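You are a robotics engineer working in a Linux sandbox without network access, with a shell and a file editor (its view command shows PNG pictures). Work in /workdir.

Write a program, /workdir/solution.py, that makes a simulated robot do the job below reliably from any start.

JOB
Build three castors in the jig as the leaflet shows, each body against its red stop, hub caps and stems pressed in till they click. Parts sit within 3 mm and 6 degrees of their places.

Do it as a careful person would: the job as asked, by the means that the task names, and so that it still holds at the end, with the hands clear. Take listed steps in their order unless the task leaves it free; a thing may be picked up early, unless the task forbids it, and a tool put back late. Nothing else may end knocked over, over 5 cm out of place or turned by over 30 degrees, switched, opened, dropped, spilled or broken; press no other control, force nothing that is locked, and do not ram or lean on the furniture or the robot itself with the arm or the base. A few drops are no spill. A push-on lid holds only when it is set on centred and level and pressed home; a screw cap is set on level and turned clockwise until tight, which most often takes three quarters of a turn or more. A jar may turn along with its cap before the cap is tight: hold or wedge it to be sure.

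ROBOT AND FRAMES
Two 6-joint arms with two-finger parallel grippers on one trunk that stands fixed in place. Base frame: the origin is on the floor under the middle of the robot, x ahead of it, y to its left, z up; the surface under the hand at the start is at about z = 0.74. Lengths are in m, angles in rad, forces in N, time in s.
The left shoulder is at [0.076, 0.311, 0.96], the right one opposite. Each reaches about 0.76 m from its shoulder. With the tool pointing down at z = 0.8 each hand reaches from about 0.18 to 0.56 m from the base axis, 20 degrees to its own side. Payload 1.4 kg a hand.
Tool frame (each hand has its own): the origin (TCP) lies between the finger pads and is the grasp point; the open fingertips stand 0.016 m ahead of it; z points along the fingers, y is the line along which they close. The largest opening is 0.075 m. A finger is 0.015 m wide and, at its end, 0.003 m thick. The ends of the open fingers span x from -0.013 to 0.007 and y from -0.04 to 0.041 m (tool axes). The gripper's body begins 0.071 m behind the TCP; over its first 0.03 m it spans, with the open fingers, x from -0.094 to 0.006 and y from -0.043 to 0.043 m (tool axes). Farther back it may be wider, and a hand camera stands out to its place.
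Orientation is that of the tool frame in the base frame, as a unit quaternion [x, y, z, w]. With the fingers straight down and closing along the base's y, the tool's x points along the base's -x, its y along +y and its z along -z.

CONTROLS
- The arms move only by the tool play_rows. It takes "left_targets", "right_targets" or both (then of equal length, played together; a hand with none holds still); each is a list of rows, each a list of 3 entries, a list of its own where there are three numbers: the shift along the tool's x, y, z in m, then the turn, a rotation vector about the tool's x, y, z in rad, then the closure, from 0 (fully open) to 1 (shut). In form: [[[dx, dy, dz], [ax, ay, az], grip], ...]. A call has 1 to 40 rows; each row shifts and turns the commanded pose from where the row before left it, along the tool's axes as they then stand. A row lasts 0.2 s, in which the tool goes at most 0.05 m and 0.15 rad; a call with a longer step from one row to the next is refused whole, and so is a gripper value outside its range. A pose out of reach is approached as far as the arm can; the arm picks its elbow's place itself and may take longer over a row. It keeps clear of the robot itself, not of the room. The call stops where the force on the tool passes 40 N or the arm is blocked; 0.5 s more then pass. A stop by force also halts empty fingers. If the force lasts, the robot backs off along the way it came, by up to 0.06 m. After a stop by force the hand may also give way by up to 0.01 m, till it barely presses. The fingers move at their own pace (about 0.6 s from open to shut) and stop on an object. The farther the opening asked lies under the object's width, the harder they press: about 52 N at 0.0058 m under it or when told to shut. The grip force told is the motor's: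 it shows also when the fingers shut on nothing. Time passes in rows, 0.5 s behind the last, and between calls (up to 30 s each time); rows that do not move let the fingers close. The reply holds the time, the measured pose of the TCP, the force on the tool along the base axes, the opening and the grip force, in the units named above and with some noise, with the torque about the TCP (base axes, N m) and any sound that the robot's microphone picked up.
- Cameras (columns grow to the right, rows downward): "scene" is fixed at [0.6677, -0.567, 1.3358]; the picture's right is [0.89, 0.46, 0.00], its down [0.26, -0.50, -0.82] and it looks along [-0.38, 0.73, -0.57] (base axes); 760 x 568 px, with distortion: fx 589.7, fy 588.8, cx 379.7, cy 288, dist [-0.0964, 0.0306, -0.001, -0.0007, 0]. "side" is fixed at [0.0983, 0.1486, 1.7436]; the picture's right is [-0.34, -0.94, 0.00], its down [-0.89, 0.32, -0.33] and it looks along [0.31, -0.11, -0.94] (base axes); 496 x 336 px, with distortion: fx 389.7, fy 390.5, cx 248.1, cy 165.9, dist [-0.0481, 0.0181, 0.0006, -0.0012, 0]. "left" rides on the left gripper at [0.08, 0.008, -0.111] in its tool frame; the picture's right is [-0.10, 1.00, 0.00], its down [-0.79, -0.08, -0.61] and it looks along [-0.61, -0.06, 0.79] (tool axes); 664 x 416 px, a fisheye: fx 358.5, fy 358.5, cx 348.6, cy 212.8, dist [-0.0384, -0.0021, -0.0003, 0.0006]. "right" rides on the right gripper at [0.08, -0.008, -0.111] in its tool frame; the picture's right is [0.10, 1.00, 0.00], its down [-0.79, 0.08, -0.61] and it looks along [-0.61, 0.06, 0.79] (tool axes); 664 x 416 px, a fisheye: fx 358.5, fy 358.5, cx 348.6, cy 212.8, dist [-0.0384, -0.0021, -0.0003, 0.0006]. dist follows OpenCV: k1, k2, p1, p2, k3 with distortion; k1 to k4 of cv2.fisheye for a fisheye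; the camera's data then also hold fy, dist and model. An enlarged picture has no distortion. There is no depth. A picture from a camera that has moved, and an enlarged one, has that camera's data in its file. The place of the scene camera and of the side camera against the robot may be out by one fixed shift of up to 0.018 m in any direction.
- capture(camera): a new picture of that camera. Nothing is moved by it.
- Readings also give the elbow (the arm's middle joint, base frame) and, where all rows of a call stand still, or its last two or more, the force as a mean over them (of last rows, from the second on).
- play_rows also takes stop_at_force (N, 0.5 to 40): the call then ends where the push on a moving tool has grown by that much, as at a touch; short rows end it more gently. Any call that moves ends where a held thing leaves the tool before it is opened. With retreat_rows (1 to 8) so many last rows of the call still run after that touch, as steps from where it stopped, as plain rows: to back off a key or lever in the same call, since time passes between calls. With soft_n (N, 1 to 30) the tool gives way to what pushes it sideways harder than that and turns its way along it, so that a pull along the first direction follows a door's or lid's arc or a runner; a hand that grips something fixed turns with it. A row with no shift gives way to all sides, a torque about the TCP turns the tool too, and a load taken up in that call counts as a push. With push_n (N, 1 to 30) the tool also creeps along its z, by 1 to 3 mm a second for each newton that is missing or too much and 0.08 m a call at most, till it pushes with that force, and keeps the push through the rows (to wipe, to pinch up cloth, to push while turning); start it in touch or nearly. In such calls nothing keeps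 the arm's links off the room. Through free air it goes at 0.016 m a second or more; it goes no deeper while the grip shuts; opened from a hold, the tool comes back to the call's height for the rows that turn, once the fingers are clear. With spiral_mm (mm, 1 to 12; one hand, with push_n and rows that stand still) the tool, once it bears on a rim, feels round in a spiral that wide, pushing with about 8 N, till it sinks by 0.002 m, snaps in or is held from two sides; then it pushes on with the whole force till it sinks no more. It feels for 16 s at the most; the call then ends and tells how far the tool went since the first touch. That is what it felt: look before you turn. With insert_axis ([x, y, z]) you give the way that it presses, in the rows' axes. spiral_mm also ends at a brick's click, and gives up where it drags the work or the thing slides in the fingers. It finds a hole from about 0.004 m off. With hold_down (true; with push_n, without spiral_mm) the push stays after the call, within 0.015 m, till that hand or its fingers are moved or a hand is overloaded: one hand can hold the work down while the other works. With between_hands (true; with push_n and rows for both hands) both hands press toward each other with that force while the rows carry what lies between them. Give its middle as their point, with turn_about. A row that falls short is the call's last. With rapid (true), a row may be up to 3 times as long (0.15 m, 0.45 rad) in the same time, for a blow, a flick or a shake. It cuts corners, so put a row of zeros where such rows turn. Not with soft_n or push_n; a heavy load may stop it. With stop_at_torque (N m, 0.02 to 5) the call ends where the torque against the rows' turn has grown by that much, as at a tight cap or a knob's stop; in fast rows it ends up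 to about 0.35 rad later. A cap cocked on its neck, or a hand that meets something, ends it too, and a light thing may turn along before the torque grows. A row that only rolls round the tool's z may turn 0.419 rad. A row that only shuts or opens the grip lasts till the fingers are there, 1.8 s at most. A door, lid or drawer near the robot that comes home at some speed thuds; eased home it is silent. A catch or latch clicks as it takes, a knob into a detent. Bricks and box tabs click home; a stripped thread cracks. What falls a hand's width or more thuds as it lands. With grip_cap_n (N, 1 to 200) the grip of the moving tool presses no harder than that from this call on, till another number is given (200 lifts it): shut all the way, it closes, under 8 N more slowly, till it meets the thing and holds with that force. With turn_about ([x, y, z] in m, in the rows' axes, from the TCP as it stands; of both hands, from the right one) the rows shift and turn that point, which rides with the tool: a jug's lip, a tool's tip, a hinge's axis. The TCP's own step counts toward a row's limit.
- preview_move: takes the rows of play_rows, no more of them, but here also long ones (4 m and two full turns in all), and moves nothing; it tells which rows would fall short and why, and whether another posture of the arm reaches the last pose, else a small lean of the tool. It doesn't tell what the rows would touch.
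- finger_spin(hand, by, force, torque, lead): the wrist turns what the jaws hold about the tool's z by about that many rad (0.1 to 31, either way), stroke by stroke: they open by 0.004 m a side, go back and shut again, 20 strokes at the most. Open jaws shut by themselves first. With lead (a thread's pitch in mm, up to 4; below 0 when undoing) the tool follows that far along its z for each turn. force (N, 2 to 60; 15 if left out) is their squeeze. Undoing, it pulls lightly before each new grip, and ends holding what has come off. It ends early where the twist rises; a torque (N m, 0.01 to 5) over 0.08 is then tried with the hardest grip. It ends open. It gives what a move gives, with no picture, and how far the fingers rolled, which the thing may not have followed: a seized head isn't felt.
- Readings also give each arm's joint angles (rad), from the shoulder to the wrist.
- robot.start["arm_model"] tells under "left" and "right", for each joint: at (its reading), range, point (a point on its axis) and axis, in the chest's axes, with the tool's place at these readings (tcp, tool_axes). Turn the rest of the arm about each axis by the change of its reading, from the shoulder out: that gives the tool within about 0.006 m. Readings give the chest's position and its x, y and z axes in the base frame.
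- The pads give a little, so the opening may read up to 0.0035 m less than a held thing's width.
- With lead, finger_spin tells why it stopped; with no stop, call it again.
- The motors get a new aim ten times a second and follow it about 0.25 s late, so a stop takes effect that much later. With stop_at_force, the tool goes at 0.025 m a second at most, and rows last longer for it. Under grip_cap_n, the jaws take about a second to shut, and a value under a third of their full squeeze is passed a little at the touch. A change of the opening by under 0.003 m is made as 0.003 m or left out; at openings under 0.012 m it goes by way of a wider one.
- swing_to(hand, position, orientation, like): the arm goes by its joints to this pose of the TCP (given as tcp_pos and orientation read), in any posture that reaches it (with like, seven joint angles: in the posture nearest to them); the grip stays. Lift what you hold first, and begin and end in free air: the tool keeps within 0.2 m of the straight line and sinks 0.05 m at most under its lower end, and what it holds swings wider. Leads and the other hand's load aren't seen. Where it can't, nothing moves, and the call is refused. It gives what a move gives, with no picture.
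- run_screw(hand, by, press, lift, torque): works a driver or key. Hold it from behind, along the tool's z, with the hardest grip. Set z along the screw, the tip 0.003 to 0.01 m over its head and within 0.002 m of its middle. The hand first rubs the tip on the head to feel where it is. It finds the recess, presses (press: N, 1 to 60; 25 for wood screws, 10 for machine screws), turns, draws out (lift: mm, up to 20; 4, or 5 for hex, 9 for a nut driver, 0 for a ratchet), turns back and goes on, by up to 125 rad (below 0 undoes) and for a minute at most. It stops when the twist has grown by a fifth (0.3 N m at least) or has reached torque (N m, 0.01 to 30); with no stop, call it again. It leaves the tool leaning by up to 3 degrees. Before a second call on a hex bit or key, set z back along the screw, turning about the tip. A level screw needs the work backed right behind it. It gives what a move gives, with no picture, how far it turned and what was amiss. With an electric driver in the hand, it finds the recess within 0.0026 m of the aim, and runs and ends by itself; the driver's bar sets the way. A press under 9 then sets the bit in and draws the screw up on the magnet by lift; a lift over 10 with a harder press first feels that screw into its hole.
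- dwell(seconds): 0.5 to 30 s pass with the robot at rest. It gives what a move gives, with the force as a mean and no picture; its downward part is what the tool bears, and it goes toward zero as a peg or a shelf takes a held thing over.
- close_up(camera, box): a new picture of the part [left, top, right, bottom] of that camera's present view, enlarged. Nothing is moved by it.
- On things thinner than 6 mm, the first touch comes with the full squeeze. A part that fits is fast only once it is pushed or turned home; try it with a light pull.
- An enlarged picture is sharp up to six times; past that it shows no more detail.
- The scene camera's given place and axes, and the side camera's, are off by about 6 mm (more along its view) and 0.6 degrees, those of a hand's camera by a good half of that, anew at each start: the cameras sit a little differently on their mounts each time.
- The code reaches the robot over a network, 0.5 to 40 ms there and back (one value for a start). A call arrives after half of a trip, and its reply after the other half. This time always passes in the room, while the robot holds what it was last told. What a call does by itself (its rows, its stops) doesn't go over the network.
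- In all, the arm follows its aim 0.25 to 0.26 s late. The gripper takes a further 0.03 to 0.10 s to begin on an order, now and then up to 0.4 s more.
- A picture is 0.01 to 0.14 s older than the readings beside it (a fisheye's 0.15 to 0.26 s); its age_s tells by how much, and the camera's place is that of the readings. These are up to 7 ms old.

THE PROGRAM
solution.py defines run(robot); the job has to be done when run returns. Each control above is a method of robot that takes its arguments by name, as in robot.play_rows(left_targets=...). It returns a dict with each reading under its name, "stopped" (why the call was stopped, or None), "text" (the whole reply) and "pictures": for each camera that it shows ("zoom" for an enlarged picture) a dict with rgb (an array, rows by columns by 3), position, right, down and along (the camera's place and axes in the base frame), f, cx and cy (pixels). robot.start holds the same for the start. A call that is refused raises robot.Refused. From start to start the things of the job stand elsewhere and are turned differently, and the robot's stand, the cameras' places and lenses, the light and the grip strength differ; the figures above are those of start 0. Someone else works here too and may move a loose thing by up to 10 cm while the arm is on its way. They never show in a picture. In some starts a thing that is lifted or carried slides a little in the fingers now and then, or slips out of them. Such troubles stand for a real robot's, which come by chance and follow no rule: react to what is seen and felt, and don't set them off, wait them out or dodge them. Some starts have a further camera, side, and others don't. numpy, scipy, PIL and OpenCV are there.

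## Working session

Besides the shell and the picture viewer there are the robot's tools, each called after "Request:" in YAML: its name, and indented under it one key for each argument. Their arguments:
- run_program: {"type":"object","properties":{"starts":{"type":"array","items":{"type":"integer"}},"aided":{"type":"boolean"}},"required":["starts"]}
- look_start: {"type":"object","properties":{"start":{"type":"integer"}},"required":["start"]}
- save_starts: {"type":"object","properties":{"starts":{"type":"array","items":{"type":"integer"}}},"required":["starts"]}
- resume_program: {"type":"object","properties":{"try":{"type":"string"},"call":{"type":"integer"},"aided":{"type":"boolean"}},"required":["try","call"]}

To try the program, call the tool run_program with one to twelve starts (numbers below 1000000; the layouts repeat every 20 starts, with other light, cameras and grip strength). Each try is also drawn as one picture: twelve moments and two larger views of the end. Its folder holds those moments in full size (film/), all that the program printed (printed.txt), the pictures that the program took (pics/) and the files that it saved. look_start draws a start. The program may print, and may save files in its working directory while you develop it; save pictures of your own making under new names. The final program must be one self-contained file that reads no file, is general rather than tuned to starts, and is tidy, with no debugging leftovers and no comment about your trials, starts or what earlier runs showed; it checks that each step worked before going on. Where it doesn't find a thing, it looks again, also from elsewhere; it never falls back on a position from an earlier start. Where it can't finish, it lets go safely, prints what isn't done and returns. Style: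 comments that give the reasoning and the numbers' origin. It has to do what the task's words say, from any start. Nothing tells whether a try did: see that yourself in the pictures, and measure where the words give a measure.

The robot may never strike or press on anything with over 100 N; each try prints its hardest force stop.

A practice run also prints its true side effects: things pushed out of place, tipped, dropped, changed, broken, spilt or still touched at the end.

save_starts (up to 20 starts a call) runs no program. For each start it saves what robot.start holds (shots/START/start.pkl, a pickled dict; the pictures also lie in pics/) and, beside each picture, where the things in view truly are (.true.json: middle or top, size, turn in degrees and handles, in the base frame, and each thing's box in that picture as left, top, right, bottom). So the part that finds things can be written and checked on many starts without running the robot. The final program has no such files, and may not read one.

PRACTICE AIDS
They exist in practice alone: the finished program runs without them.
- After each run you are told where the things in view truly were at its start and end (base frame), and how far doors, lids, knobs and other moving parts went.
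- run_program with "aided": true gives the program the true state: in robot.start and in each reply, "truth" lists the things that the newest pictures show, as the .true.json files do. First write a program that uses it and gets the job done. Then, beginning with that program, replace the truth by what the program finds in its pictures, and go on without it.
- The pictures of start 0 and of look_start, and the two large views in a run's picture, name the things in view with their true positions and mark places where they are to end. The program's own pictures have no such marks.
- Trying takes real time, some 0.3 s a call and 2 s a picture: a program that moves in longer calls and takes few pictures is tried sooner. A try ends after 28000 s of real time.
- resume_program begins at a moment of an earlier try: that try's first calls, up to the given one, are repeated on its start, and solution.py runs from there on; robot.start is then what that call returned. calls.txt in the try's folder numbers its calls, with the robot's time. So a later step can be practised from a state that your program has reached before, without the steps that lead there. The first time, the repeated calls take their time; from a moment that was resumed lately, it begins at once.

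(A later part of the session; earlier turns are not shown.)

```bash
cd /workdir && cat src/30_arm.py
```

```text
# ---------------------------------------------------------------- arms

JOINTS = [0, 1, 3, 4, 5, 6]                    # of the seven that are read, the third is a dummy
STRAIGHT = np.array([0, 0, 0, 0, np.pi / 2, 0])
FINGERS_DOWN = np.diag([-1.0, 1.0, -1.0])
STIFFNESS = np.array([80, 80, 80, 10, 10, 10])  # N m/rad: motor torque over lag, pressing on the board
FRICTION = np.array([3.5, 10, 9, 6, 7, 7]) * 1e-3    # rad by which a sliding joint trails its aim
FLEX = np.array([1.5, 1.5, 1.5, 9, 12, 12]) * 1e-3   # rad/(N m) that a link gives behind its motor
PLAY = np.array([2.5, 0.7, 0.7, 1.2, 1.5, 1.0]) * 1e-3   # rad of backlash and such that no model tells


class Trouble(Exception):
    """A step did not go as it should have."""


class Stopped(Trouble):
    """The robot ended a move early."""


class Linkage:
    """An arm as its readings describe it, in the chest's frame: a turret, three parallel joints, a wrist."""

    def __init__(self, model):
        at, point, axis, ends = (np.array(model[k], float)[JOINTS] for k in ('at', 'point', 'axis', 'range'))
        tool = nearest_rotation(np.transpose(model['tool_axes']))
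        self.foot = np.r_[point[0, :2], point[1, 2]]
        self.inset = norm(point[1] - self.foot)
        self.upper, self.fore = norm(point[2] - point[1]), norm(point[3] - point[2])
        side = np.cross(EZ, unit((point[3] - self.foot) * [1, 1, 0]))
        link = rot(side * at[1:4].sum()) @ EZ
        self.sign = np.sign([axis[0, 2], *(axis[1:4] @ side), axis[4] @ np.cross(link, side), -axis[5] @ tool[:, 2]])
        forearm = point[3] - point[2]
        self.crook = np.arctan2(forearm @ np.cross(side, EZ), forearm[2]) - at[1] - at[2]
        self.link = (point[4] - point[3]) @ link
        self.offset = tool.T @ (model['tcp'] - point[3] - self.link * link)
        self.low, self.high = np.sort((ends - STRAIGHT[:, None]) * self.sign[:, None]).T

    def angles(self, read):
        return self.sign * (np.array(read)[JOINTS] - STRAIGHT)

    def forward(self, a):
        """The tool's pose, and the axis of each joint and a point on it."""
        turret = rot(EZ * a[0])
        slopes = np.cumsum(a[1:4]) + [0, self.crook, 0]
        steps = (np.outer(np.sin(slopes), turret[:, 0]) + np.outer(np.cos(slopes), EZ)) * np.c_[[self.upper, self.fore, self.link]]
        points = np.cumsum(np.vstack([self.foot, self.inset * turret[:, 0], steps, np.zeros(3)]), 0)
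        pitched = turret @ rot(EY * (slopes[2] - np.pi))
        leaned = pitched @ rot(EX * a[4])
        R = leaned @ rot(EZ * a[5]) @ FINGERS_DOWN
        axes = np.array([EZ, *[turret[:, 1]] * 3, pitched[:, 0], leaned[:, 2]])
        return pose(R, points[5] + R @ self.offset), axes, points

    def inverse(self, T):
        """The angles that put the tool there, with the elbow up; None beyond the arm's length."""
        centre = T[:3, 3] - T[:3, :3] @ self.offset - self.foot
        turret = heading(centre)
        M = rot(-EZ * turret) @ T[:3, :3] @ FINGERS_DOWN
        slope = np.pi + np.arctan2(M[0, 2], M[2, 2])
        out = np.hypot(*centre[:2]) - self.inset - self.link * np.sin(slope)
        up = centre[2] - self.link * np.cos(slope)
        c = (out**2 + up**2 - self.upper**2 - self.fore**2) / (2 * self.upper * self.fore)
        if abs(c) > 0.999:
            return None
        bend = np.arccos(c)
        shoulder = np.arctan2(out, up) - np.arctan2(self.fore * np.sin(bend), self.upper + self.fore * c)
        elbow = bend - self.crook
        return np.array([turret, shoulder, elbow, slope - shoulder - elbow,
                         -np.arcsin(np.clip(M[1, 2], -1, 1)), np.arctan2(M[1, 0], M[1, 1])])

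    def room(self, a):
        """How far the nearest joint is from its end; the stretched elbow counts as an end."""
        return min((a - self.low).min(), (self.high - a).min(), a[2] + self.crook - 0.25)

    def weight(self, a):
        """Gravity's torque on each joint, from rough masses; the calibration takes up their errors."""
        T, axes, p = self.forward(a)
        centres = np.array([(p[1] + p[2]) / 2, (p[2] + p[3]) / 2, p[4], p[5], apply(T, (-0.04, 0, -0.09))])
        masses = np.array([1.3, 1.0, 0.45, 0.4, 0.7])
        beyond = np.triu(np.ones((6, 5)), -1) * masses
        arms = beyond @ centres - beyond.sum(1)[:, None] * p
        return (np.cross(arms, -9.81 * EZ) * axes).sum(1)


class Calibration:
    """Where the hand truly is in the jig's frame, learnt from every picture that shows the jig.

    The unknowns are the chest's pose (6), the zero of each joint (6), how much more each link sags
    than usual (6) and the camera's place on the hand (6).
    """

    def __init__(self, linkage, chest, mount):
        self.linkage, self.chest_guess, self.mount_guess = linkage, chest, mount
        self.prior = np.diag(np.r_[0.03, 0.03, 0.015, 0.003, 0.003, 0.08, 0.015, 0.025, 0.025, 0.04, 0.04, 0.06,
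                                   FLEX * 0.5, [3 * MM] * 3, [0.3 * DEG] * 3]**2)
        self.sightings = []
        self.adopt(np.zeros(24), self.prior)

    def adopt(self, x, cov):
        self.x, self.cov = x, cov
        self.chest, self.mount = self.chest_guess @ nudge(x[:6]), self.mount_guess @ nudge(x[18:])

    def set_mount(self, mount, cov):
        self.mount_guess, self.prior[18:, 18:] = mount, cov
        self.adopt(np.r_[self.x[:18], np.zeros(6)], self.prior)

    def error(self, weight):
        return self.x[6:12] + (FLEX + self.x[12:18]) * weight

    def frames(self, a, weight=None):
        """The tool's pose, and each joint's twist (shift of the jig's origin, turn) as a column."""
        T, axes, points = self.linkage.forward(a + self.error(self.linkage.weight(a) if weight is None else weight))
        axes = axes @ self.chest[:3, :3].T
        return self.chest @ T, np.hstack([np.cross(apply(self.chest, points), axes), axes]).T

    def solve(self, T):
        a = self.linkage.inverse(inv(self.chest) @ T)
        return None if a is None else a - self.error(self.linkage.weight(a - self.x[6:12]))

    def linear(self, a, weight):
        T, twists = self.frames(a, weight)
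        camera = T @ self.mount
        H = np.hstack([adjoint(self.chest), twists, twists * weight, adjoint(camera)])
        return camera, H, (twists * PLAY**2) @ twists.T

    def camera(self, a):
        """The camera's pose at these readings, and its covariance as a twist of the jig's frame."""
        camera, H, play = self.linear(a, self.linkage.weight(a))
        return camera, H @ self.cov @ H.T + play

    def learn(self, a, camera, cov):
        self.sightings.append((a, self.linkage.weight(a), camera, cov))
        for _ in range(4 if len(self.sightings) < 8 else 1):
            information = np.linalg.inv(self.prior)
            pull = -information @ self.x
            for a, weight, seen, cov in self.sightings:
                expected, H, play = self.linear(a, weight)
                miss = gap(np.eye(4), seen @ inv(expected))
                W = np.linalg.inv(cov + play)
                if len(self.sightings) > 4:
                    W /= 1 + miss @ W @ miss / 30    # a wild sighting counts for little
                information, pull = information + H.T @ W @ H, pull + H.T @ W @ miss
            cov = np.linalg.inv(information)
            self.adopt(self.x + cov @ pull, cov)


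class Arm:
    """Moves one arm by aims for its joints, since friction, stiffness and sag are all a matter of joints."""

    def __init__(self, robot, side):
        self.robot, self.side = robot, side
        self.linkage = Linkage(robot.start['arm_model'][side])
        self.chest = pose(nearest_rotation(np.transpose(robot.start['chest axes'])), robot.start['chest position'])
        self.read(robot.start)
        self.aim, self.command, self.in_step = self.angles.copy(), None, False
        self.lens = Picture(robot.start['pictures'][side])
        self.calibration = Calibration(self.linkage, self.chest, inv(self.read_pose) @ self.lens.read_pose)
        self.drift = np.eye(4)       # what the last picture showed beyond the calibration
        self.band = np.array([-FRICTION, FRICTION])    # each joint's lag when it slides either way
        self.closure, self.squeeze = 0.0, 200
        self.held, self.grasp = None, None

    def read(self, reply):
        self.reply = reply
        self.opening = reply[self.side + '_opening']
        self.read_pose = pose(Rotation.from_quat(reply[self.side + '_orientation']).as_matrix(), reply[self.side + '_tcp_pos'])
        # The angles are rounded to 1 mrad, the TCP to 0.1 mm: it gives the long links another digit.
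        a = self.linkage.angles(reply[self.side + '_joint angles'])
        T, axes, points = self.linkage.forward(a)
        J = np.cross(axes, T[:3, 3] - points).T
        miss = apply(inv(self.chest), self.read_pose[:3, 3]) - T[:3, 3]
        self.angles = a + J.T @ np.linalg.solve(J @ J.T + 0.02 * np.eye(3), miss)

    def tool(self, a=None):
        return self.drift @ self.calibration.frames(self.angles if a is None else a)[0]

    def solve(self, T, room=0.03):
        a = self.calibration.solve(inv(self.drift) @ T)
        return a if a is not None and self.linkage.room(a) > room else None

    def levers(self, point):
        """How a point of the hand moves, and how the hand turns, for each joint."""
        twists = self.calibration.frames(self.angles)[1]
        return np.vstack([twists[:3] - skew(point) @ twists[3:], twists[3:]])

    def get_in_step(self):
        """Rows are relative to a commanded pose that no reading tells; swing_to sets it outright."""
        self.aim = self.angles + self.bias
        T = self.chest @ self.linkage.forward(self.aim)[0]
        T[:3, 3] = T[:3, 3].round(4)
        self.command = inv(self.chest) @ T
        self.read(self.robot.swing_to(hand=self.side, position=T[:3, 3].tolist(),
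                                      orientation=Rotation.from_matrix(T[:3, :3]).as_quat().tolist(),
                                      like=self.reply[self.side + '_joint angles']))
        self.in_step = True

    def play(self, aims, closures=None, rest=1):
        """One row for each aim, then rows of rest. Returns all that the robot said."""
        aims = list(aims) + [aims[-1] if len(aims) else self.aim] * rest
        closures = list(closures or [self.closure])
        closures += closures[-1:] * (len(aims) - len(closures))
        rows = []
        for aim, closure in zip(aims, closures):
            start = self.command
            step = gap(start, self.linkage.forward(aim)[0])
            parts = int(max(norm(step[:3]) / 0.047, norm(step[3:]) / 0.145)) + 1
            for k in range(1, parts + 1):
                # The robot takes four decimals of a row; what is rounded off goes into the next one.
                row = gap(self.command, start @ nudge(step * k / parts)).round(4) * (aim is not self.aim)
                self.command = self.command @ nudge(row)
                rows.append([*row.reshape(2, 3).tolist(), closure])
            self.aim = aim
        self.closure, self.aim, text = closures[-1], aims[-1].copy(), ''
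        for first in range(0, len(rows), 40):
            self.read(self.robot.play_rows(**{self.side + '_targets': rows[first:first + 40]}, grip_cap_n=self.squeeze))
            text += self.reply['text']
            if self.reply['stopped']:
                self.aim, self.in_step = self.angles + self.bias, False
                raise Stopped(self.reply['stopped'])
        return text

    @property
    def bias(self):
        return self.band.mean(0)

    def follow(self, path, pace=30 * MM, free=True, closure=None):
        """Goes through these angles at up to `pace` a row, each aim ahead of its joint by the friction."""
        path = np.array([self.angles, *path])
        # A joint's turn is counted as the way it takes the tool; the wrist's somewhat more, for the turn itself.
        way = np.r_[0, np.cumsum(np.abs(np.diff(path, axis=0) * [0.5, 0.45, 0.4, 0.3, 0.3, 0.25]).max(1) + 1e-9)]
        rows = int(way[-1] / pace * 1.5) + 2
        marks = way[-1] * (1 - np.cos(np.linspace(0, np.pi, rows + 1))) / 2
        points = np.column_stack([np.interp(marks, way, column) for column in path.T])
        lag, aims, slid = self.aim - self.angles, [], np.zeros(6)
        for before, point in zip(points, points[1:]):
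            lag = np.clip(lag + (point - before) / 1.5e-3 * FRICTION, *self.band)
            slid = np.where(slid * (point - before) < 0, 0, slid) + point - before
            aims.append(point + lag)
        text = self.play(aims, None if closure is None else [closure], rest=1)
        if free:
            # Friction changes with posture and load, so each joint that slid a good way tells it anew.
            self.band += 0.4 * np.array([slid < -0.012, slid > 0.012]) * np.clip(points[-1] - self.angles, -0.01, 0.01)
            self.band[1] = np.maximum(self.band[1], self.band[0])
        return text

    def line(self, start, end):
        """The angles along a straight line of the tool."""
        step = gap(start, end)
        count = int(max(norm(step[:3]) / 0.01, norm(step[3:]) / 0.05)) + 1
        path = [self.solve(start @ nudge(step * k / count), 0.0) for k in range(1, count + 1)]
        if any(a is None for a in path):
            raise Trouble('the way leads out of reach')
        return path

    def glide(self, T, pace=10 * MM, free=True):
        return self.follow(self.line(self.tool(), T), pace, free)

    def steer(self, point, *steps):
        """The angles that shift a point of the hand by each of these short steps, with the last two
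        joints left alone: asked for a mere few mrad, they would stick and then jump by a millimetre."""
        links = np.array([[1, 0, 0], [0, 1, 0], [0, 0, 1], [0, -1, -1], [0, 0, 0], [0, 0, 0]])
        J = self.levers(point)[:3] @ links
        return [self.angles + links @ np.linalg.solve(J, step) for step in steps]

    def relax(self):
        """Takes any load off the hand, so that it stays where it is when the fingers let go."""
        self.play(np.linspace(self.aim, self.angles + self.bias, 3)[1:], rest=0)

    def set_opening(self, opening):
        closure = float(np.clip(1 - opening / WIDEST, 0, 1))
        self.play([self.aim] * 3, [closure], rest=0)

    def pushing(self, point, force):
        """How far beyond their place the joints are to be aimed to push with this force at this point.

        The wrist is so soft (0.2 N/mm sideways) that a push by a shifted tool pose would twist the work."""
        return (self.levers(point)[:3].T @ force) * (1 / STIFFNESS + FLEX)

    def load(self, point):
        """The force that the hand exerts at this point, from the joints' lag; friction blurs it by 2 N."""
        lag = self.aim - self.angles - self.bias
        J = self.levers(point)[:3].T / (STIFFNESS * FRICTION)[:, None]
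        return np.linalg.lstsq(J, lag / FRICTION, rcond=None)[0]
```

```bash
cd /workdir && cat src/40_bench.py
```

```text
# ---------------------------------------------------------------- the bench
# From here on all poses are in the jig's frame. The board, which carries the jig and the leaflet's
# stand, was measured in pictures from above.

BOARD_X, BOARD_Y = (-190 * MM, 410 * MM), (-315 * MM, 315 * MM)
GROUND = [block(-190, 410, -315, 315, -40, 0, 9), block(-900, 900, -900, 900, -60, -BOARD / MM, 9)]
LEAFLET = Solid(MM * np.array([(x, y, z) for y in (-220, 215) for x, z in ((200, 0), (410, 0), (410, 330), (380, 330))]), 15 * MM)
# Whatever else lies on the table keeps a hand's width from the board; it is taken as 7 cm high.
CLUTTER = block(-400, 600, -800, -420, -10, 70, 20 * MM)
# The forks of a stem's cradle, in the frame of the stem (x down).
FORKS = [block(0, 17, -9, 9, z, z + 4, 2 * MM) for z in (13, 38)]

UPRIGHT = np.eye(4)
CRADLED = pose(rot(EY * np.pi / 2), (0, 0, 17 * MM))


def toppled(rim, end, length):
    """The lie of a round thing that rests on the rim of its head and on its end; its z points along x."""
    slope = np.arctan2(rim - end, length)
    return pose(rot(EY * (np.pi / 2 + slope)), (0, 0, rim * np.cos(slope)))


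AXLE_LYING = toppled(10 * MM, 4 * MM, 60 * MM)


def ground(p):
    on_board = BOARD_X[0] < p[0] < BOARD_X[1] and BOARD_Y[0] < p[1] < BOARD_Y[1]
    return 0.0 if on_board else -BOARD


def clearance(moving, fixed, enough):
    """The least gap between two lists of (solid, pose), or `enough` if it is more."""
    if not moving or not fixed:
        return enough
    centres, radii = zip(*[(np.array([apply(T, s.middle) for s, T in items]), np.array([s.radius for s, _ in items]))
                           for items in (moving, fixed)])
    apart = np.linalg.norm(centres[0][:, None] - centres[1], axis=2) - radii[0][:, None] - radii[1]
    least = enough
    for i, j in np.argwhere(apart < enough):
        (a, A), (b, B) = moving[i], fixed[j]
        D = inv(B) @ A
        if b.distance(apply(D, a.middle)) - a.radius < least:
            least = min(least, b.distance(apply(D, a.points)).min())
            if len(b.points) > 8:
                least = min(least, a.distance(apply(inv(D), b.points)).min())
    return least


def root_of(cov):
    values, vectors = np.linalg.eigh(cov)
    return vectors * np.sqrt(np.maximum(values, 0))


class Thing:
    """A loose part: its pose T as last seen, and how it lies on a level surface at height `level`."""

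    def __init__(self, shape, place, lie=UPRIGHT):
        self.shape, self.nest = shape, None
        self.rest(place, lie)

    def rest(self, place, lie):
        self.T, self.lie, self.level = place @ lie, lie, place[2, 3]

    def place(self):
        """The level frame under the thing."""
        P = self.T @ inv(self.lie)
        return flat(*P[:2, 3], self.level, heading(P[:3, 0]))

    def solids(self, T=None):
        return [(s, self.T if T is None else T) for s in self.shape.solids]

    def forks(self):
        return [(s, self.T) for s in FORKS] if self.lie is CRADLED else []


class View:
    """What a hand's camera sees from where it stands. If the jig shows, it sets the camera's pose right."""

    def __init__(self, bench, arm, close=None):
        self.bench, self.arm, self.pictures = bench, arm, []
        self.camera, self.cov = arm.calibration.camera(arm.angles)
        self.add(close)

    def add(self, close=None):
        """Takes the whole picture, or an enlarged one that holds the given points."""
        arm = self.arm
        self.pictures.append(self.take(close))
        fit = Fit(self.pictures, JIG, inv(self.camera), 1.3 * root_of(self.cov), self.cover(jig=False))
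        note('jig', self, fit)  # DEV
        self.anchor(fit, learn=close is None)

    def anchor(self, fit, learn):
        calibration = self.arm.calibration
        self.anchored = fit.count >= 40 and fit.share > 0.55
        if self.anchored:
            self.camera, self.cov = inv(fit.T), fit.cov
            if learn:
                calibration.learn(self.arm.angles, self.camera, fit.own_cov)
        self.arm.drift = self.camera @ inv(calibration.camera(self.arm.angles)[0])

    def take(self, points=None):
        arm = self.arm
        if points is None:
            return Picture(arm.robot.capture(camera=arm.side)['pictures'][arm.side])
        u = arm.lens.project(apply(inv(self.camera), points))
        half = float(np.clip(np.ptp(u, axis=0).max() / 2 + 12, 56, arm.lens.height / 2 - 2))
        middle = np.clip((u.min(0) + u.max(0)) / 2, half + 1, np.array([arm.lens.width, arm.lens.height]) - half - 1)
        box = np.r_[middle - half, middle + half].round().astype(int).tolist()
        return Picture(arm.robot.close_up(camera=arm.side, box=box)['pictures']['zoom'])

    def cover(self, but=None, jig=True):
        """All that may stand in the way of the view, in the camera's frame."""
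        arm, back = self.arm, inv(self.camera)
        tool = inv(arm.calibration.mount)
        items = [(s, tool @ T) for s, T in hand_solids(arm.opening)[:7]]
        if arm.held is not None and arm.held is not but:
            items += arm.held.solids(tool @ arm.grasp)
        others = [item for thing in self.bench.loose() if thing is not but for item in thing.solids()]
        if jig:
            rings = [] if but is not None and but.shape is AXLE else JIG.rings
            others += [(s, np.eye(4)) for s in JIG.solids[1:] + rings]
        return items + [(s, back @ T) for s, T in others]

    def fit(self, thing, T, root):
        """Fits a thing that should be at T, unsure by `root` along and about the jig's axes."""
        own = adjoint(pose(T[:3, :3].T)) @ root
        both = np.c_[own, adjoint(inv(T)) @ root_of(self.cov)]
        fit = Fit(self.pictures, thing.shape, inv(self.camera) @ T, root_of(both @ both.T), self.cover(thing))
        fit.seen = self.camera @ fit.T
        note('fit', self, fit)  # DEV
        return fit

    def resting(self, thing, sd, yaw_sd=4 * DEG):
        """Looks for a thing where it was last; if it is there, its pose is brought up to date."""
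        fit = self.fit(thing, thing.place() @ thing.lie, spread([sd, sd, 0.3 * MM], [0.3 * DEG, 0.3 * DEG, yaw_sd]))
        if borne_out(fit):
            thing.T = fit.seen
        return borne_out(fit)

    def in_hand(self):
        """Measures how the held thing sits in the fingers. The pads fix it sideways; it may slide or pivot."""
        arm = self.arm
        tool = inv(arm.calibration.mount)
        back = adjoint(inv(arm.grasp) @ shift(0, 0, 10 * MM))
        for scale in (1, 3):
            root = back @ spread(np.array([1.2 * scale, 0.4, 1.2 * scale]) * MM, np.array([1, 2 * scale, scale]) * DEG)
            fit = Fit(self.pictures, arm.held.shape, tool @ arm.grasp, root, self.cover(arm.held, jig=False)[:7])
            note('held', self, fit)  # DEV
            if borne_out(fit):
                arm.grasp = arm.calibration.mount @ fit.T
                return True
        return False


def borne_out(fit):
    return fit.count >= 20 and fit.share > 0.42


def corners(items):
    return np.vstack([apply(T, s.corners) for s, T in items])


class Bench:
    """All that is known to stand on the table."""

    def __init__(self, arms):
        self.arms, self.things = arms, []
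        self.fixtures = [(s, np.eye(4)) for s in GROUND + [LEAFLET, CLUTTER] + JIG.solids + JIG.rings]

    def loose(self):
        return [t for t in self.things if all(t is not arm.held for arm in self.arms)]

    def obstacles(self, arm, but=None, others=True):
        items = list(self.fixtures)
        for thing in self.loose():
            items += thing.forks() + (thing.solids() if thing is not but else [])
        for other in self.arms:
            if others and other is not arm:
                items += self.hand(other, other.tool(), other.opening)
        return items

    @staticmethod
    def hand(arm, T, opening):
        items = [(s, T @ P) for s, P in hand_solids(opening)]
        return items + (arm.held.solids(T @ arm.grasp) if arm.held is not None else [])

    def raised(self, arm, a, height):
        """The angles with the hand that much higher, drawn in towards the shoulder if need be."""
        T = moved(arm.tool(a), EZ * height)
        inward = unit((apply(arm.calibration.chest, arm.linkage.foot) - T[:3, 3]) * [1, 1, 0])
        for back in np.arange(0, 0.15, 0.01):
            b = arm.solve(moved(T, inward * back))
            if b is not None:
                return b
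        return a

    def travel(self, arm, goal, opening=None):
        """Takes the arm to these angles by the lowest way that is clear, so that nothing can fall far."""
        if not arm.in_step:
            arm.get_in_step()
        obstacles = self.obstacles(arm)
        widest = max(arm.opening, opening or 0)
        start, routes = arm.angles, []
        heights = [arm.tool(a)[2, 3] for a in (start, goal)]
        for level in [-1] + list(np.arange(min(heights) + 0.02, 0.26, 0.02)):
            via = [self.raised(arm, a, level - z) if level > z else a for a, z in zip((start, goal), heights)]
            path = [start, *via, goal]
            samples = [a for p, q in zip(path, path[1:]) for a in np.linspace(p, q, int(np.abs(q - p).max() / 0.03) + 2)[1:]]
            poses = np.array([arm.tool(a) for a in samples])
            ends = [arm.tool(a)[:3, 3] for a in (start, goal)]
            spare = 0.0
            for T in poses:
                # Near its ends the way is as tight as they are; in between the hand trails by a centimetre.
                wanted = min(16 * MM, 0.3 * min(norm(T[:3, 3] - end) for end in ends))
                spare = min(spare, clearance(self.hand(arm, T, widest), obstacles, wanted) - wanted)
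                if routes and spare < routes[-1][0]:
                    break
            else:
                routes.append((spare, path))
            if spare >= 0:
                break
        spare, path = routes[-1]
        if spare < -12 * MM:
            raise Trouble('no clear way for the hand')
        arm.follow(path[1:], closure=None if opening is None else float(np.clip(1 - opening / WIDEST, 0, 1)))
```

```bash
cd /workdir && cat src/50_handling.py
```

```text
# ---------------------------------------------------------------- grips

def pinch(tilt, height, beyond=None):
    """The tool's pose with its pads on the z axis, leaning outward (towards x) by tilt.

    The lower corner of the fingertip is at `height`, the leading one reaches `beyond` the axis.
    """
    R = rot(-EY * tilt) @ FINGERS_DOWN
    tips = np.array([(FINGER_FRONT, 0, FINGER[0][0]), (FINGER[0][1], 0, FINGER[0][0])]) * MM @ R.T
    beyond = (6 * np.cos(tilt) + 4 * abs(np.sin(tilt))) * MM if beyond is None else beyond
    way = -1 if tilt < 0 else 1
    return pose(R, (way * (beyond - (way * tips[:, 0]).max()), 0, height - tips[:, 2].min()))


def upright_grips(height, tilts, turns=(0,)):
    # A lean of 15 degrees puts the wrist over the fingertips; more lean reaches farther but sees worse.
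    return [(flat(0, 0, 0, turn * DEG) @ pinch(tilt * DEG, height), ((tilt - 15) / 30)**2) for tilt in tilts for turn in turns]


# For each part: the width where it is held, the room for the open fingers on each side, the squeeze
# in N, and the tool's poses in its frame, each with a cost.
HANDLING = {
    # Above the lowest 5 mm, which sink into the nest's ring.
    WHEEL: (50 * MM, 8 * MM, 30, upright_grips(5 * MM, range(0, 50, 8))),
    # Across the round part, in the directions in which both pads meet it and miss the red stop.
    BODY: (40 * MM, 8 * MM, 40, upright_grips(3.5 * MM, range(0, 42, 8), (42, 52, 62, -138, -128, -118))),
    CAP: (22 * MM, 9 * MM, 200, upright_grips(1.8 * MM, range(8, 50, 6))),
    # The steep grips near the tip stand a fallen axle up, those across its middle only carry it.
    AXLE: (8 * MM, 12 * MM, 30, upright_grips(34 * MM, range(0, 57, 8))
           + [(pinch(t * DEG, 40 * MM, 4.3 * MM), 3) for t in (58, 62, -52, -56, -60)]
           + [(pinch(t * DEG, 22 * MM, 5 * MM), 1 + abs(abs(t) - 96) / 15) for t in (96, -96, 84, -84, 110, -110, 122, -72)]),
    # By the outer end, 2.5 mm short of the cradle's fork.
    STEM: (11 * MM, 9 * MM, 200, [(rot4 @ pinch(t * DEG, -(4 + t / 9) * MM, 10.5 * MM), ((t - 32) / 20)**2)
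                                  for rot4 in [pose(rot(-EY * np.pi / 2))] for t in range(14, 46, 6)]),
}
RELEASE_ROOM = 5 * MM


def spins(shape, T):
    """The turns about its axis that leave a part the same and the pads upright."""
    if shape is BODY or shape is STEM:
        return [0.0]
    return np.arange(0, 360, 12) * DEG if abs(T[2, 2]) > 0.7 else [0.0, np.pi]


class Lost(Trouble):
    """A part is not where it was."""

    def __init__(self, thing, where):
        super().__init__(f'a {thing.shape.name} is not where it was')
        self.thing, self.where = thing, where


class Seat:
    """Where a part ends: its pose, the way it goes in and from how far, and its point that must hit."""

    def __init__(self, T, direction, depth, capture, mouth=(0, 0, 0), let_go=0.0, click=False):
        self.T, self.direction, self.depth, self.mouth = T, np.array(direction, float), depth, np.array(mouth, float)
        self.capture, self.let_go, self.click = capture, let_go, click
        self.target = apply(T, self.mouth) - self.direction * depth

    def release(self):
        return moved(self.T, -self.direction * self.let_go)


class Hands:
    """Takes parts, carries them and puts them down or in."""

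    def __init__(self, bench):
        self.bench, self.working = bench, None

    # -- planning

    def hold_cost(self, arm, thing, tool, room, obstacles):
        """How awkward it is for the open hand to stand there; None if it cannot."""
        a = arm.solve(tool, 0.1)
        if a is None or arm.solve(moved(tool, EZ * 0.05), 0.03) is None:
            return None
        opening = min(HANDLING[thing.shape][0] + 2 * room, WIDEST)
        hand = [(s, tool @ P) for s, P in hand_solids(opening)]
        if clearance(hand, obstacles, 0.6 * MM) < 0.5 * MM:
            return None
        # What lies under the fingertips is known well; with the hand lifted, what stands beside them tells.
        beside = clearance([(s, moved(T, EZ * 8 * MM)) for s, T in hand], obstacles, 8 * MM)
        if beside < 2 * MM:
            return None
        return 2 * (1 - beside / (8 * MM)) + 0.04 / arm.linkage.room(a)**2 + 0.15 * a[5]**2 + 0.5 * a[4]**2

    def holds(self, arm, thing, T, room, only=None):
        """For each grip that the arm can take on the thing at T: the least cost and the tool's pose."""
        obstacles = self.bench.obstacles(arm, but=thing, others=False)
        found = {}
        for i, (grip, cost) in enumerate(HANDLING[thing.shape][3]):
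            if only is None or i in only:
                for spin in spins(thing.shape, T):
                    tool = T @ flat(0, 0, 0, spin) @ grip
                    awkward = self.hold_cost(arm, thing, tool, room, obstacles) if tool[2, 2] < -0.3 else None
                    if awkward is not None and (i not in found or awkward + cost / 2 < found[i][0]):
                        found[i] = (awkward + cost / 2, tool)
        return found

    def takes(self, thing, T):
        return {arm: self.holds(arm, thing, T, HANDLING[thing.shape][1]) for arm in self.bench.arms}

    def transfer(self, thing, takes, goal):
        """The best (cost, arm, tool where it takes, tool where it lets go), or None."""
        ways = []
        for arm, start in takes.items():
            for i, (cost, tool) in self.holds(arm, thing, goal, RELEASE_ROOM, only=start).items():
                ways.append((cost + start[i][0] + 0.3 * (arm is not self.working), arm, start[i][1], tool))
        return min(ways, key=lambda w: w[0], default=None)

    # -- moving

    def park(self, arm):
        """Drawn in, at about the height of the start, straight ahead of its own shoulder."""
        outward = np.sign(arm.linkage.foot[1]) * 12 * DEG
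        T = pose(rot(EZ * outward) @ FINGERS_DOWN, arm.linkage.foot + rot(EZ * outward) @ (0.27, 0, 0.02))
        self.bench.travel(arm, arm.linkage.inverse(T))

    def use(self, arm):
        if self.working not in (None, arm):
            self.park(self.working)
        self.working = arm

    def hover(self, arm, tool, lift, opening=None):
        a = arm.solve(moved(tool, lift))
        if a is None:
            a = arm.solve(tool)
            if a is None:
                raise Trouble('out of reach')
            a = self.bench.raised(arm, a, lift[2])
        self.bench.travel(arm, a, opening)

    def pick(self, arm, thing, tool):
        """Looks from above, goes down, looks again between the fingers, shuts them and lifts."""
        bench = self.bench
        width, room, arm.squeeze, _ = HANDLING[thing.shape]
        grip = inv(thing.T) @ tool
        over = corners(thing.solids())[:, 2].max() - corners([(FINGERS[1][0], tool)])[:, 2].min()
        self.use(arm)
        self.hover(arm, tool, EZ * (over + 22 * MM), min(width + 2 * room, WIDEST))
        view = View(bench, arm)
        view.resting(thing, 5 * MM, 8 * DEG)
        view.add(corners(thing.solids()))
        if not view.resting(thing, 1.5 * MM):
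            raise Lost(thing, thing.T[:3, 3])
        tool = thing.T @ grip
        above = moved(tool, EZ * (over + 8 * MM))
        arm.follow(arm.line(arm.tool(), above) + arm.line(above, tool), 8 * MM, free=False)
        for attempt in range(4):
            if not View(bench, arm, corners(thing.solids())).resting(thing, 1.5 * MM, 2 * DEG):
                arm.glide(moved(arm.tool(), EZ * (over + 22 * MM)))
                raise Lost(thing, thing.T[:3, 3])
            pads = apply(arm.tool(), (0, 0, 12 * MM))
            miss = apply(thing.T @ grip, (0, 0, 12 * MM)) - pads
            note('pick miss', miss * 1e3, gap(arm.tool(), thing.T @ grip)[3:] / DEG)  # DEV
            if (np.abs(miss) < np.array([1.4, 1.4, 1.0]) * MM * (1 + attempt / 3)).all() or attempt == 3:
                break
            arm.follow(arm.steer(pads, miss + EZ * 6 * MM, miss), 3 * MM, free=False)
        grasp = inv(arm.tool()) @ thing.T
        arm.set_opening(width + 5 * MM)
        arm.set_opening(0)
        note('shut', arm.opening, arm.reply[arm.side + '_finger_force'])  # DEV
        # The pads give by up to 3.5 mm.
        if not -4 * MM < arm.opening - width < 1.5 * MM:
            arm.set_opening(width + 2 * room)
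            arm.glide(moved(arm.tool(), EZ * (over + 22 * MM)))
            raise Lost(thing, thing.T[:3, 3])
        bench.fixtures += thing.forks()
        arm.held, arm.grasp = thing, self.squared(thing.shape, grasp)
        arm.follow(arm.line(arm.tool(), moved(arm.tool(), EZ * 25 * MM)), 8 * MM)

    @staticmethod
    def squared(shape, grasp):
        """The shut pads bring the part's axis into the plane between them."""
        axis = grasp[:3, 2]
        R = swing(axis, unit(axis * [1, 0, 1])) @ grasp[:3, :3]
        return pose(R, grasp[:3, 3] * [1, 0, 1])

    @staticmethod
    def bringing(arm, tool, T):
        """The pose near `tool` that puts the held part at T; a round part may be turned any way about its axis."""
        if arm.held.shape is not BODY:
            now = tool[:3, :3] @ arm.grasp[:3, :3]
            T = pose(swing(now[:, 2], T[:3, 2]) @ now, T[:3, 3])
        return T @ inv(arm.grasp)

    def let_go(self, arm, back=np.zeros(3)):
        """Opens where the hand stands and goes up until it is clear of the part."""
        thing = arm.held
        arm.relax()
        thing.T = arm.tool() @ arm.grasp
        width, room = HANDLING[thing.shape][:2]
        arm.held = None
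        arm.set_opening(width + 2 * RELEASE_ROOM)
        tool = arm.tool()
        over = corners(thing.solids())[:, 2].max() - corners([(FINGERS[1][0], tool)])[:, 2].min()
        aside = moved(tool, back)
        a = self.bench.raised(arm, arm.solve(aside, 0.0), over + 25 * MM)
        arm.follow(arm.line(tool, aside) + arm.line(aside, arm.tool(a)), 8 * MM)

    def look_at_held(self, arm, view):
        if not view.in_hand() and abs(arm.opening - HANDLING[arm.held.shape][0]) > 4.5 * MM:
            raise Trouble(f'the {arm.held.shape.name} has left the fingers')

    def line_up(self, arm, seat, tool, turned):
        """Brings the held part to 3 mm before its seat. Returns its mouth and by how much that still misses.

        An approach lands within about 0.8 mm, differently each time; it is repeated until one lands well."""
        entry = moved(turned @ seat.T, seat.target - apply(turned @ seat.T, seat.mouth))
        near = self.bringing(arm, tool, moved(entry, -seat.direction * 3 * MM))
        far = moved(near, -seat.direction * 9 * MM)
        path = arm.line(arm.tool(), far) + arm.line(far, near)
        for attempt in range(12):
            arm.follow(path, 4 * MM)
            self.look_at_held(arm, View(self.bench, arm, self.surroundings(arm, seat)))
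            mouth = apply(arm.tool() @ arm.grasp, seat.mouth)
            ahead = (seat.target - mouth) @ seat.direction
            miss = seat.target - mouth - seat.direction * ahead
            askew = norm(gap(arm.tool(), self.bringing(arm, arm.tool(), entry))[3:])
            note('line up', 'ahead', ahead * 1e3, 'miss', miss * 1e3, 'askew', askew / DEG)  # DEV
            if askew > (1.2 + 0.15 * attempt) * DEG or norm(miss) > 4 * MM:
                near = self.bringing(arm, arm.tool(), moved(entry, -seat.direction * 3 * MM))
                far = moved(near, -seat.direction * 9 * MM)
                path = arm.line(arm.tool(), far) + arm.line(far, near)
            elif norm(miss) < seat.capture * (0.45 + 0.04 * attempt) and ahead < 7 * MM:
                return mouth, miss
            else:
                way = 0.85 * miss + seat.direction * (ahead - 3 * MM)
                path = arm.steer(mouth, way - seat.direction * 8 * MM, way)
        raise Trouble(f'the {arm.held.shape.name} would not line up')

    @staticmethod
    def surroundings(arm, seat):
        """The held part, and the nest under it."""
        nest = [(JIG.rings[int(round(seat.T[1, 3] / PITCH)) + 1], np.eye(4))]
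        return corners(arm.held.solids(arm.tool() @ arm.grasp) + nest)

    def depth(self, arm, seat):
        return (apply(arm.tool() @ arm.grasp, seat.mouth) - seat.target) @ seat.direction

    def insert(self, arm, seat, tool):
        thing = arm.held
        # The body comes down turned 2 mm clear of its stop, which stands higher than its place.
        turned = np.eye(4)
        if thing.shape is BODY:
            turned = seat.T @ flat(0, 0, 0, -4 * DEG) @ inv(seat.T)
        for attempt in range(3):
            mouth, miss = self.line_up(arm, seat, tool, turned)
            trial = min(7 * MM, seat.depth + 2 * MM)
            arm.follow(arm.steer(mouth, 0.4 * miss + seat.direction * (trial - self.depth(arm, seat))), 1.2 * MM, free=False)
            note('tried', self.depth(arm, seat) * 1e3, arm.load(seat.target))  # DEV
            if self.depth(arm, seat) > min(3 * MM, seat.depth / 2):
                break
            arm.glide(moved(arm.tool(), -seat.direction * 10 * MM), 4 * MM, free=False)
        else:
            raise Trouble(f'the {thing.shape.name} would not go in')
        end = moved(seat.release(), seat.direction * (0 if seat.let_go else 1.5 * MM))
        if seat.depth > 10 * MM:
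            down, home = (self.bringing(arm, arm.tool(), T) for T in (moved(turned @ end, -seat.direction * 4 * MM), end))
            arm.follow(arm.line(arm.tool(), down) + arm.line(down, home), 4 * MM, free=False)
        note('home', (self.depth(arm, seat) - seat.depth) * 1e3, arm.load(seat.target))  # DEV

    def press(self, arm, point, direction, stroke):
        """Pushes ever harder until there is a click, and eases off again. Says whether there was one."""
        arm.relax()
        slack = arm.aim.copy()
        onward = arm.solve(moved(arm.tool(), direction * stroke), 0.0) - arm.angles
        pushing = arm.pushing(point, direction)
        for force in range(4, 33, 4):
            text = arm.play(np.linspace(arm.aim, slack + onward + force * pushing, 4)[1:], rest=1)
            note('press', force, arm.load(point), arm.reply[arm.side + '_force'], (apply(arm.tool(), (0, 0, .012)) - point) * 1e3, text[-300:] if 'click' in text else '')  # DEV
            if 'click' in text:
                break
        arm.play(np.linspace(arm.aim, slack + onward, 3 + force // 4)[1:], rest=1)
        return 'click' in text
```

```bash
cd /workdir && cat src/60_job.py dev/hooks.py dev/x1.py dev/x4.py build.sh
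```

```text
# ---------------------------------------------------------------- the job

# The leaflet's order, and the height at which each part ends over the board.
LEVELS = np.cumsum([NEST_FLOOR, WHEEL_HEIGHT, BODY_HEIGHT, WHEEL_HEIGHT])
AXLE_TIP = PLATE + AXLE_LENGTH
STEPS = [(AXLE, PLATE), (WHEEL, LEVELS[0]), (BODY, LEVELS[1]), (WHEEL, LEVELS[2]), (CAP, LEVELS[3] + 0.5 * MM), (STEM, None)]


class Job:
    def __init__(self, robot):
        self.robot = robot
        self.arms = [Arm(robot, side) for side in ('left', 'right')]
        self.bench = Bench(self.arms)
        self.hands = Hands(self.bench)
        self.castors = [[], [], []]

    # -- getting to know the place

    def locate_jig(self):
        """A first guess of the jig's place from whichever camera shows it best."""
        pictures = [Picture(data) for data in self.robot.start['pictures'].values()]
        fits = [(find_jig(p, p.read_pose), p) for p in pictures]
        fit, picture = max(fits, key=lambda f: f[0].share**2 * f[0].count)
        if fit.share < 0.5:
            raise Trouble('the jig is not to be seen')
        T = picture.read_pose @ fit.T
        jig = flat(*T[:2, 3], TABLE_Z + BOARD, heading(T[:3, 0]))
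        for arm in self.arms:
            arm.calibration = Calibration(arm.linkage, inv(jig) @ arm.chest, arm.calibration.mount)

    def viewpoint(self, arm, target, distance, azimuth=0.0, slant=15 * DEG):
        """Angles from which the target shows in the clear band over the fingertips, about as wished."""
        sight = np.array([-np.sin(20 * DEG), 0, np.cos(20 * DEG)])
        obstacles = self.bench.obstacles(arm, others=False)
        options = []
        for turn, tilt in itertools.product(np.arange(-120, 121, 15) * DEG, np.arange(-30, 51, 8) * DEG):
            R = rot(EZ * turn) @ rot(-EY * tilt) @ FINGERS_DOWN
            tool = pose(R, target - R @ (sight * distance + arm.calibration.mount[:3, 3]))
            a = arm.solve(tool, 0.15)
            if a is not None:
                options.append((wrap(turn - azimuth)**2 + 6 * (tilt + 20 * DEG - slant)**2, a, tool))
        for cost, a, tool in sorted(options, key=lambda o: o[0]):
            if tool[2, 3] > 0.11 and clearance(self.bench.hand(arm, tool, WIDEST), obstacles, 0.025) >= 0.025:
                return cost, a
        return np.inf, None

    def calibrate(self, arm):
        """Finds the camera's place on the hand by the fingers, and the arm's errors by the jig."""
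        self.hands.use(arm)
        calibration, own = arm.calibration, np.sign(arm.linkage.foot[1])
        for target in ((-0.03, 0, 0), (-0.06, own * 0.08, 0), (-0.1, own * 0.15, 0)):
            a = self.viewpoint(arm, np.array(target), 0.30, slant=25 * DEG)[1]
            if a is None:
                continue
            self.bench.travel(arm, a, WIDEST)
            view = View(self.bench, arm)
            view.pictures.append(view.take(apply(view.camera @ inv(calibration.mount), OPEN_FINGERS.samples[:, :3])))
            mount = calibration.mount
            fingers = Fit(view.pictures, OPEN_FINGERS, inv(mount), adjoint(mount) @ spread(3.5 * MM, 0.3 * DEG))
            jig = find_jig(view.pictures[0], view.pictures[0].read_pose, view.cover(jig=False))
            note('fingers', view, fingers, gap(mount, inv(fingers.T)) * 1e3)  # DEV
            note('jig', view, jig)  # DEV
            if fingers.share > 0.5 and jig.share > 0.55:
                back = adjoint(fingers.T)
                calibration.sightings.clear()
                calibration.set_mount(inv(fingers.T), back @ (fingers.cov + spread(0.2 * MM, 0.1 * DEG)**2) @ back.T)
                view.anchor(jig, learn=True)
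                return
        raise Trouble(f'the {arm.side} camera does not show the jig')

    def survey(self):
        self.views = []
        for arm, spots in zip(self.arms[::-1], (((-110, -300, 30, 15), (60, -300, -20, 25), (-40, -170, 0, 10)),
                                                ((-110, -60, -30, 10), (90, -40, 20, 30), (90, 210, -20, 20), (-100, 210, 20, 5)))):
            self.calibrate(arm)
            for x, y, azimuth, slant in spots:
                a = self.viewpoint(arm, np.array([x, y, 0]) * MM, 0.28, azimuth * DEG, slant * DEG)[1]
                if a is not None:
                    self.bench.travel(arm, a, 0.0)
                    self.views.append(View(self.bench, arm))

    # -- building

    def seat(self, nest):
        """The seat for the next part of this castor."""
        castor = self.castors[nest]
        shape, level = STEPS[len(castor)]
        y = (nest - 1) * PITCH
        if shape is STEM:
            T = castor[2].place() @ pose(rot(EY * np.pi / 2), SOCKET + EX * (STEM_PIN - STEM_LENGTH))
            return Seat(T, T[:3, 2], STEM_PIN, 1.25 * MM, EZ * STEM_LENGTH, click=True)
        if shape is AXLE:
            return Seat(flat(0, y, level), -EZ, NEST_FLOOR - PLATE, 1.5 * MM)
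        # The first wheel is let go with the fingertips just over the ring, and sinks the last 2.5 mm.
        seat = Seat(flat(0, y, level), -EZ, AXLE_TIP - level, (2 if shape is WHEEL else 1.4) * MM, let_go=2.5 * MM * (len(castor) == 1), click=shape is CAP)
        seat.target[:2] = apply(castor[0].T, EZ * AXLE_LENGTH)[:2]
        return seat

    def fit_part(self, thing, nest, way):
        bench, hands, castor = self.bench, self.hands, self.castors[nest]
        _, arm, take, tool = way
        hands.pick(arm, thing, take)
        seat = self.seat(nest)
        hands.hover(arm, tool, -seat.direction * (seat.depth - seat.let_go + 25 * MM) + EZ * 12 * MM * (thing.shape is STEM))
        view = View(bench, arm)
        view.add(hands.surroundings(arm, seat))
        hands.look_at_held(arm, view)
        if castor:
            bearer = castor[2] if thing.shape is STEM else castor[0]
            view.resting(bearer, 0.6 * MM, 2 * DEG)
            note('bearer', bearer.T[:3, 3] * 1e3, heading(bearer.T[:3, 0]) / DEG)  # DEV
            seat = self.seat(nest)
        hands.insert(arm, seat, tool)
        if seat.click:
            hands.press(arm, apply(arm.tool(), (0, 0, 12 * MM)), seat.direction, 2 * MM)
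        hands.let_go(arm, -seat.direction * 12 * MM * (thing.shape is STEM))
        if thing.shape is STEM:
            thing.rest(seat.T @ inv(CRADLED), CRADLED.copy())
        else:
            thing.rest(seat.T, UPRIGHT)
        view = View(bench, arm)
        view.add(corners(thing.solids() + [t for c in castor[:1] for t in c.solids()]))
        fit = view.fit(thing, thing.T, spread(1.2 * MM, [1.5 * DEG, 1.5 * DEG, 3 * DEG]))
        note('SEATED', thing.shape.name, gap(seat.T, fit.seen)[:3] * 1e3, gap(seat.T, fit.seen)[3:] / DEG)  # DEV
        view.resting(thing, 0.7 * MM, 3 * DEG)
        thing.nest = nest
        castor.append(thing)
        view.resting(castor[0], 0.6 * MM)

    def places(self, thing, lie):
        """Free spots on the strip of board in front of the jig, which both arms reach."""
        others = [t for t in self.bench.loose() if t is not thing]
        spots = [np.array([x, y, 0]) * MM for y in (-40, -80, 0, 40, -120, 80) for x in (-125, -150, -100)]
        yaws = [0.0] if lie is UPRIGHT and thing.shape is not BODY else np.array([0, -1, 1, -2, 2, -3, 3, -4, 4, -5, 5, 6]) * 30 * DEG
        for spot in spots:
            for yaw in yaws:
                place = flat(*spot, yaw) @ shift(-30 * MM * (lie is AXLE_LYING), 0, 0)
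                if clearance(thing.solids(place @ lie), [s for t in others for s in t.solids()], 0.03) >= 0.03:
                    yield place

    def set_down(self, thing, way, place, lie):
        bench, hands = self.bench, self.hands
        _, arm, take, tool = way
        hands.pick(arm, thing, take)
        hands.hover(arm, tool, EZ * 25 * MM)
        view = View(bench, arm)
        view.add(corners(thing.solids(arm.tool() @ arm.grasp)))
        hands.look_at_held(arm, view)
        tool = hands.bringing(arm, tool, place @ lie)
        above = moved(tool, EZ * 10 * MM)
        arm.follow(arm.line(arm.tool(), above) + arm.line(above, moved(tool, -EZ * 2.5 * MM)), 4 * MM, free=False)
        note('set down', (arm.tool()[2, 3] - tool[2, 3]) * 1e3, arm.load(tool[:3, 3]))  # DEV
        hands.let_go(arm)
        thing.rest(place, lie)

    def bring(self, thing, nest):
        hands = self.hands
        for _ in range(3):
            takes, goal = hands.takes(thing, thing.T), self.seat(nest).release()
            way = hands.transfer(thing, takes, goal)
            note('direct', thing.shape.name, thing.T[:3, 3] * 1e3, way and (way[0], way[1].side))  # DEV
            if way is not None and way[0] < 6:
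                return self.fit_part(thing, nest, way)
            for place in self.places(thing, UPRIGHT):
                first = hands.transfer(thing, takes, place)
                if first is not None and hands.transfer(thing, hands.takes(thing, place), goal) is not None:
                    self.set_down(thing, first, place, UPRIGHT)
                    break
            else:
                raise Trouble('out of reach')

import pickle, time, traceback, os
np.set_printoptions(suppress=True, linewidth=200, precision=2)
LOG=[]; REC=[]; NPIC=[0]; OUT=os.environ.get('NOTE_DIR','.')
def say(*a):
    LOG.append('%3d '%len(REC)+' '.join(('%.2f'%x if isinstance(x,(float,np.floating)) else str(x)) for x in a))
def note(what,*a):
    if a and isinstance(a[0],View):
        view,fit=a[:2]; pic=fit.pictures[-1]; NPIC[0]+=1; name='o%03d_%s'%(NPIC[0],fit.shape.name)
        d=gap(fit.guess,fit.T)
        say('  ',what,name,'n',fit.count,'share',fit.share,'moved',d[:3]*1e3,d[3:]/DEG,*a[2:])
        FITS.append(dict(name=name,what=what,pics=[p.index for p in fit.pictures],guess=fit.guess,root=fit.root,T=fit.T,camera=view.camera,share=fit.share,
                         cover=[(SOLIDS.index(s) if s in SOLIDS else -1,T) for s,T in fit.cover]))
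    else: say(what,*a)
FITS=[]
SOLIDS=[s for sh in (JIG,WHEEL,BODY,AXLE,CAP,STEM) for s in sh.solids]+JIG.rings+FINGERS[-1]+FINGERS[1]+PALM
_pi=Picture.__init__
def _init(self,data):
    _pi(self,data); self.index=data.get('index')
Picture.__init__=_init
class Recorder:
    def __init__(self,robot): self._r=robot; self.start=robot.start; self.Refused=robot.Refused
    def __getattr__(self,name):
        def call(**kw):
            r=getattr(self._r,name)(**kw)
            for p in (r.get('pictures') or {}).values(): p['index']=len(REC)+1
            q={k:v for k,v in r.items() if k not in('pictures',)}
            q['pictures']={c:{k:v for k,v in p.items() if k!='rgb'} for c,p in (r.get('pictures') or {}).items()}
            REC.append((name,kw,q))
            if r.get('stopped'): say('STOPPED',r['stopped'])
            for line in r['text'].split('\n'):
                if ':' not in line or not line.startswith(('left','right','time','chest')):
                    if name not in('capture','close_up') and line.strip(): say('TEXT',line[:200])
            return r
        return call
def finish(robot):
    open(OUT+'/log.txt','w').write('\n'.join(LOG)+'\n')
    pickle.dump(dict(start=robot.start,rec=REC,fits=FITS),open(OUT+'/rec.pkl','wb'))
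def wrapped(main):
    def run(robot):
        r=Recorder(robot); t0=time.process_time()
        try: main(r)
        except Exception:
            say(traceback.format_exc()); print(traceback.format_exc()[-900:])
        say('cpu',time.process_time()-t0); finish(robot)
    return run
def main(robot):
    job=Job(robot); job.locate_jig(); B=job.bench
    for a in job.arms: a.get_in_step(); say(a.side,'lag',(a.aim-a.angles)*1e3)
    O=np.array([0.4704,0.1449,0.749])
    def add(shape,x,y,lie=UPRIGHT):
        t=Thing(shape,flat(x*MM,y*MM,0),lie); B.things.append(t); return t
    ax=[add(AXLE,-164,-140),add(AXLE,-163,-292),add(AXLE,58,-298)]
    wh=[add(WHEEL,x,y) for x in(-120,-40,40) for y in(190,270)]
    bo=[add(BODY,x+10,-200) for x in(-110,-20,70)]
    ca=[add(CAP,130,y) for y in(45,-15,-75)]
    st=[add(STEM,99,y,CRADLED) for y in(151,206,261)]
    job.hands.park(job.arms[0]); job.survey()
    for a in job.arms: say(a.side,'bias',a.bias*1e3,'cal',a.calibration.x*1e3)
    for t in (ax[0],wh[0],bo[0],wh[2],ca[0],st[0]): job.bring(t,1)
run=wrapped(main)
def main(robot):
    job=Job(robot); job.locate_jig(); B=job.bench
    for a in job.arms: a.get_in_step()
    def add(shape,x,y,lie=UPRIGHT):
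        t=Thing(shape,flat(x*MM,y*MM,0),lie); B.things.append(t); return t
    ax=[add(AXLE,-164,-140),add(AXLE,-163,-292),add(AXLE,58,-298)]
    wh=[add(WHEEL,x,y) for x in(-120,-40,40) for y in(190,270)]
    bo=[add(BODY,x+10,-200) for x in(-110,-20,70)]
    ca=[add(CAP,130,y) for y in(45,-15,-75)]
    st=[add(STEM,99,y,CRADLED) for y in(151,206,261)]
    arm=job.arms[0]
    job.hands.park(job.arms[1]); job.calibrate(arm)
    for t,mid in((ca[0],(75,55,5)),(st[0],(70,130,10)),(wh[2],(-25,145,10)),(ax[0],(-95,-115,20)),(bo[1],(-10,-150,10))):
        last=None
        for az,sl in((0,10),(0,40),(-50,25),(50,25),(-90,40),(90,40),(0,55)):
            a=None
            for d in (0.19,0.21,0.23,0.25):
                if a is None: a=job.viewpoint(arm,np.array(mid)*MM,d,az*DEG,sl*DEG)[1]
            if a is None or (last is not None and norm(a-last)<0.1): continue
            last=a; B.travel(arm,a,WIDEST)
            v=View(B,arm)
            k=int(np.clip(round(mid[1]/90),-1,1))+1
            v.add(corners([(JIG.rings[k],np.eye(4)),(JIG.solids[k+1],np.eye(4))]))
            v.add(corners(t.solids()))
            v.resting(t,3*MM); v.resting(t,1*MM)
run=wrapped(main)
#!/bin/sh
# build.sh [experiment]  |  build.sh final
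if [ "$1" = final ]; then cat src/*.py | grep -v '# DEV$' > solution.py
else cat src/*.py dev/hooks.py dev/$1.py > solution.py; fi
python3 -m py_compile solution.py
```

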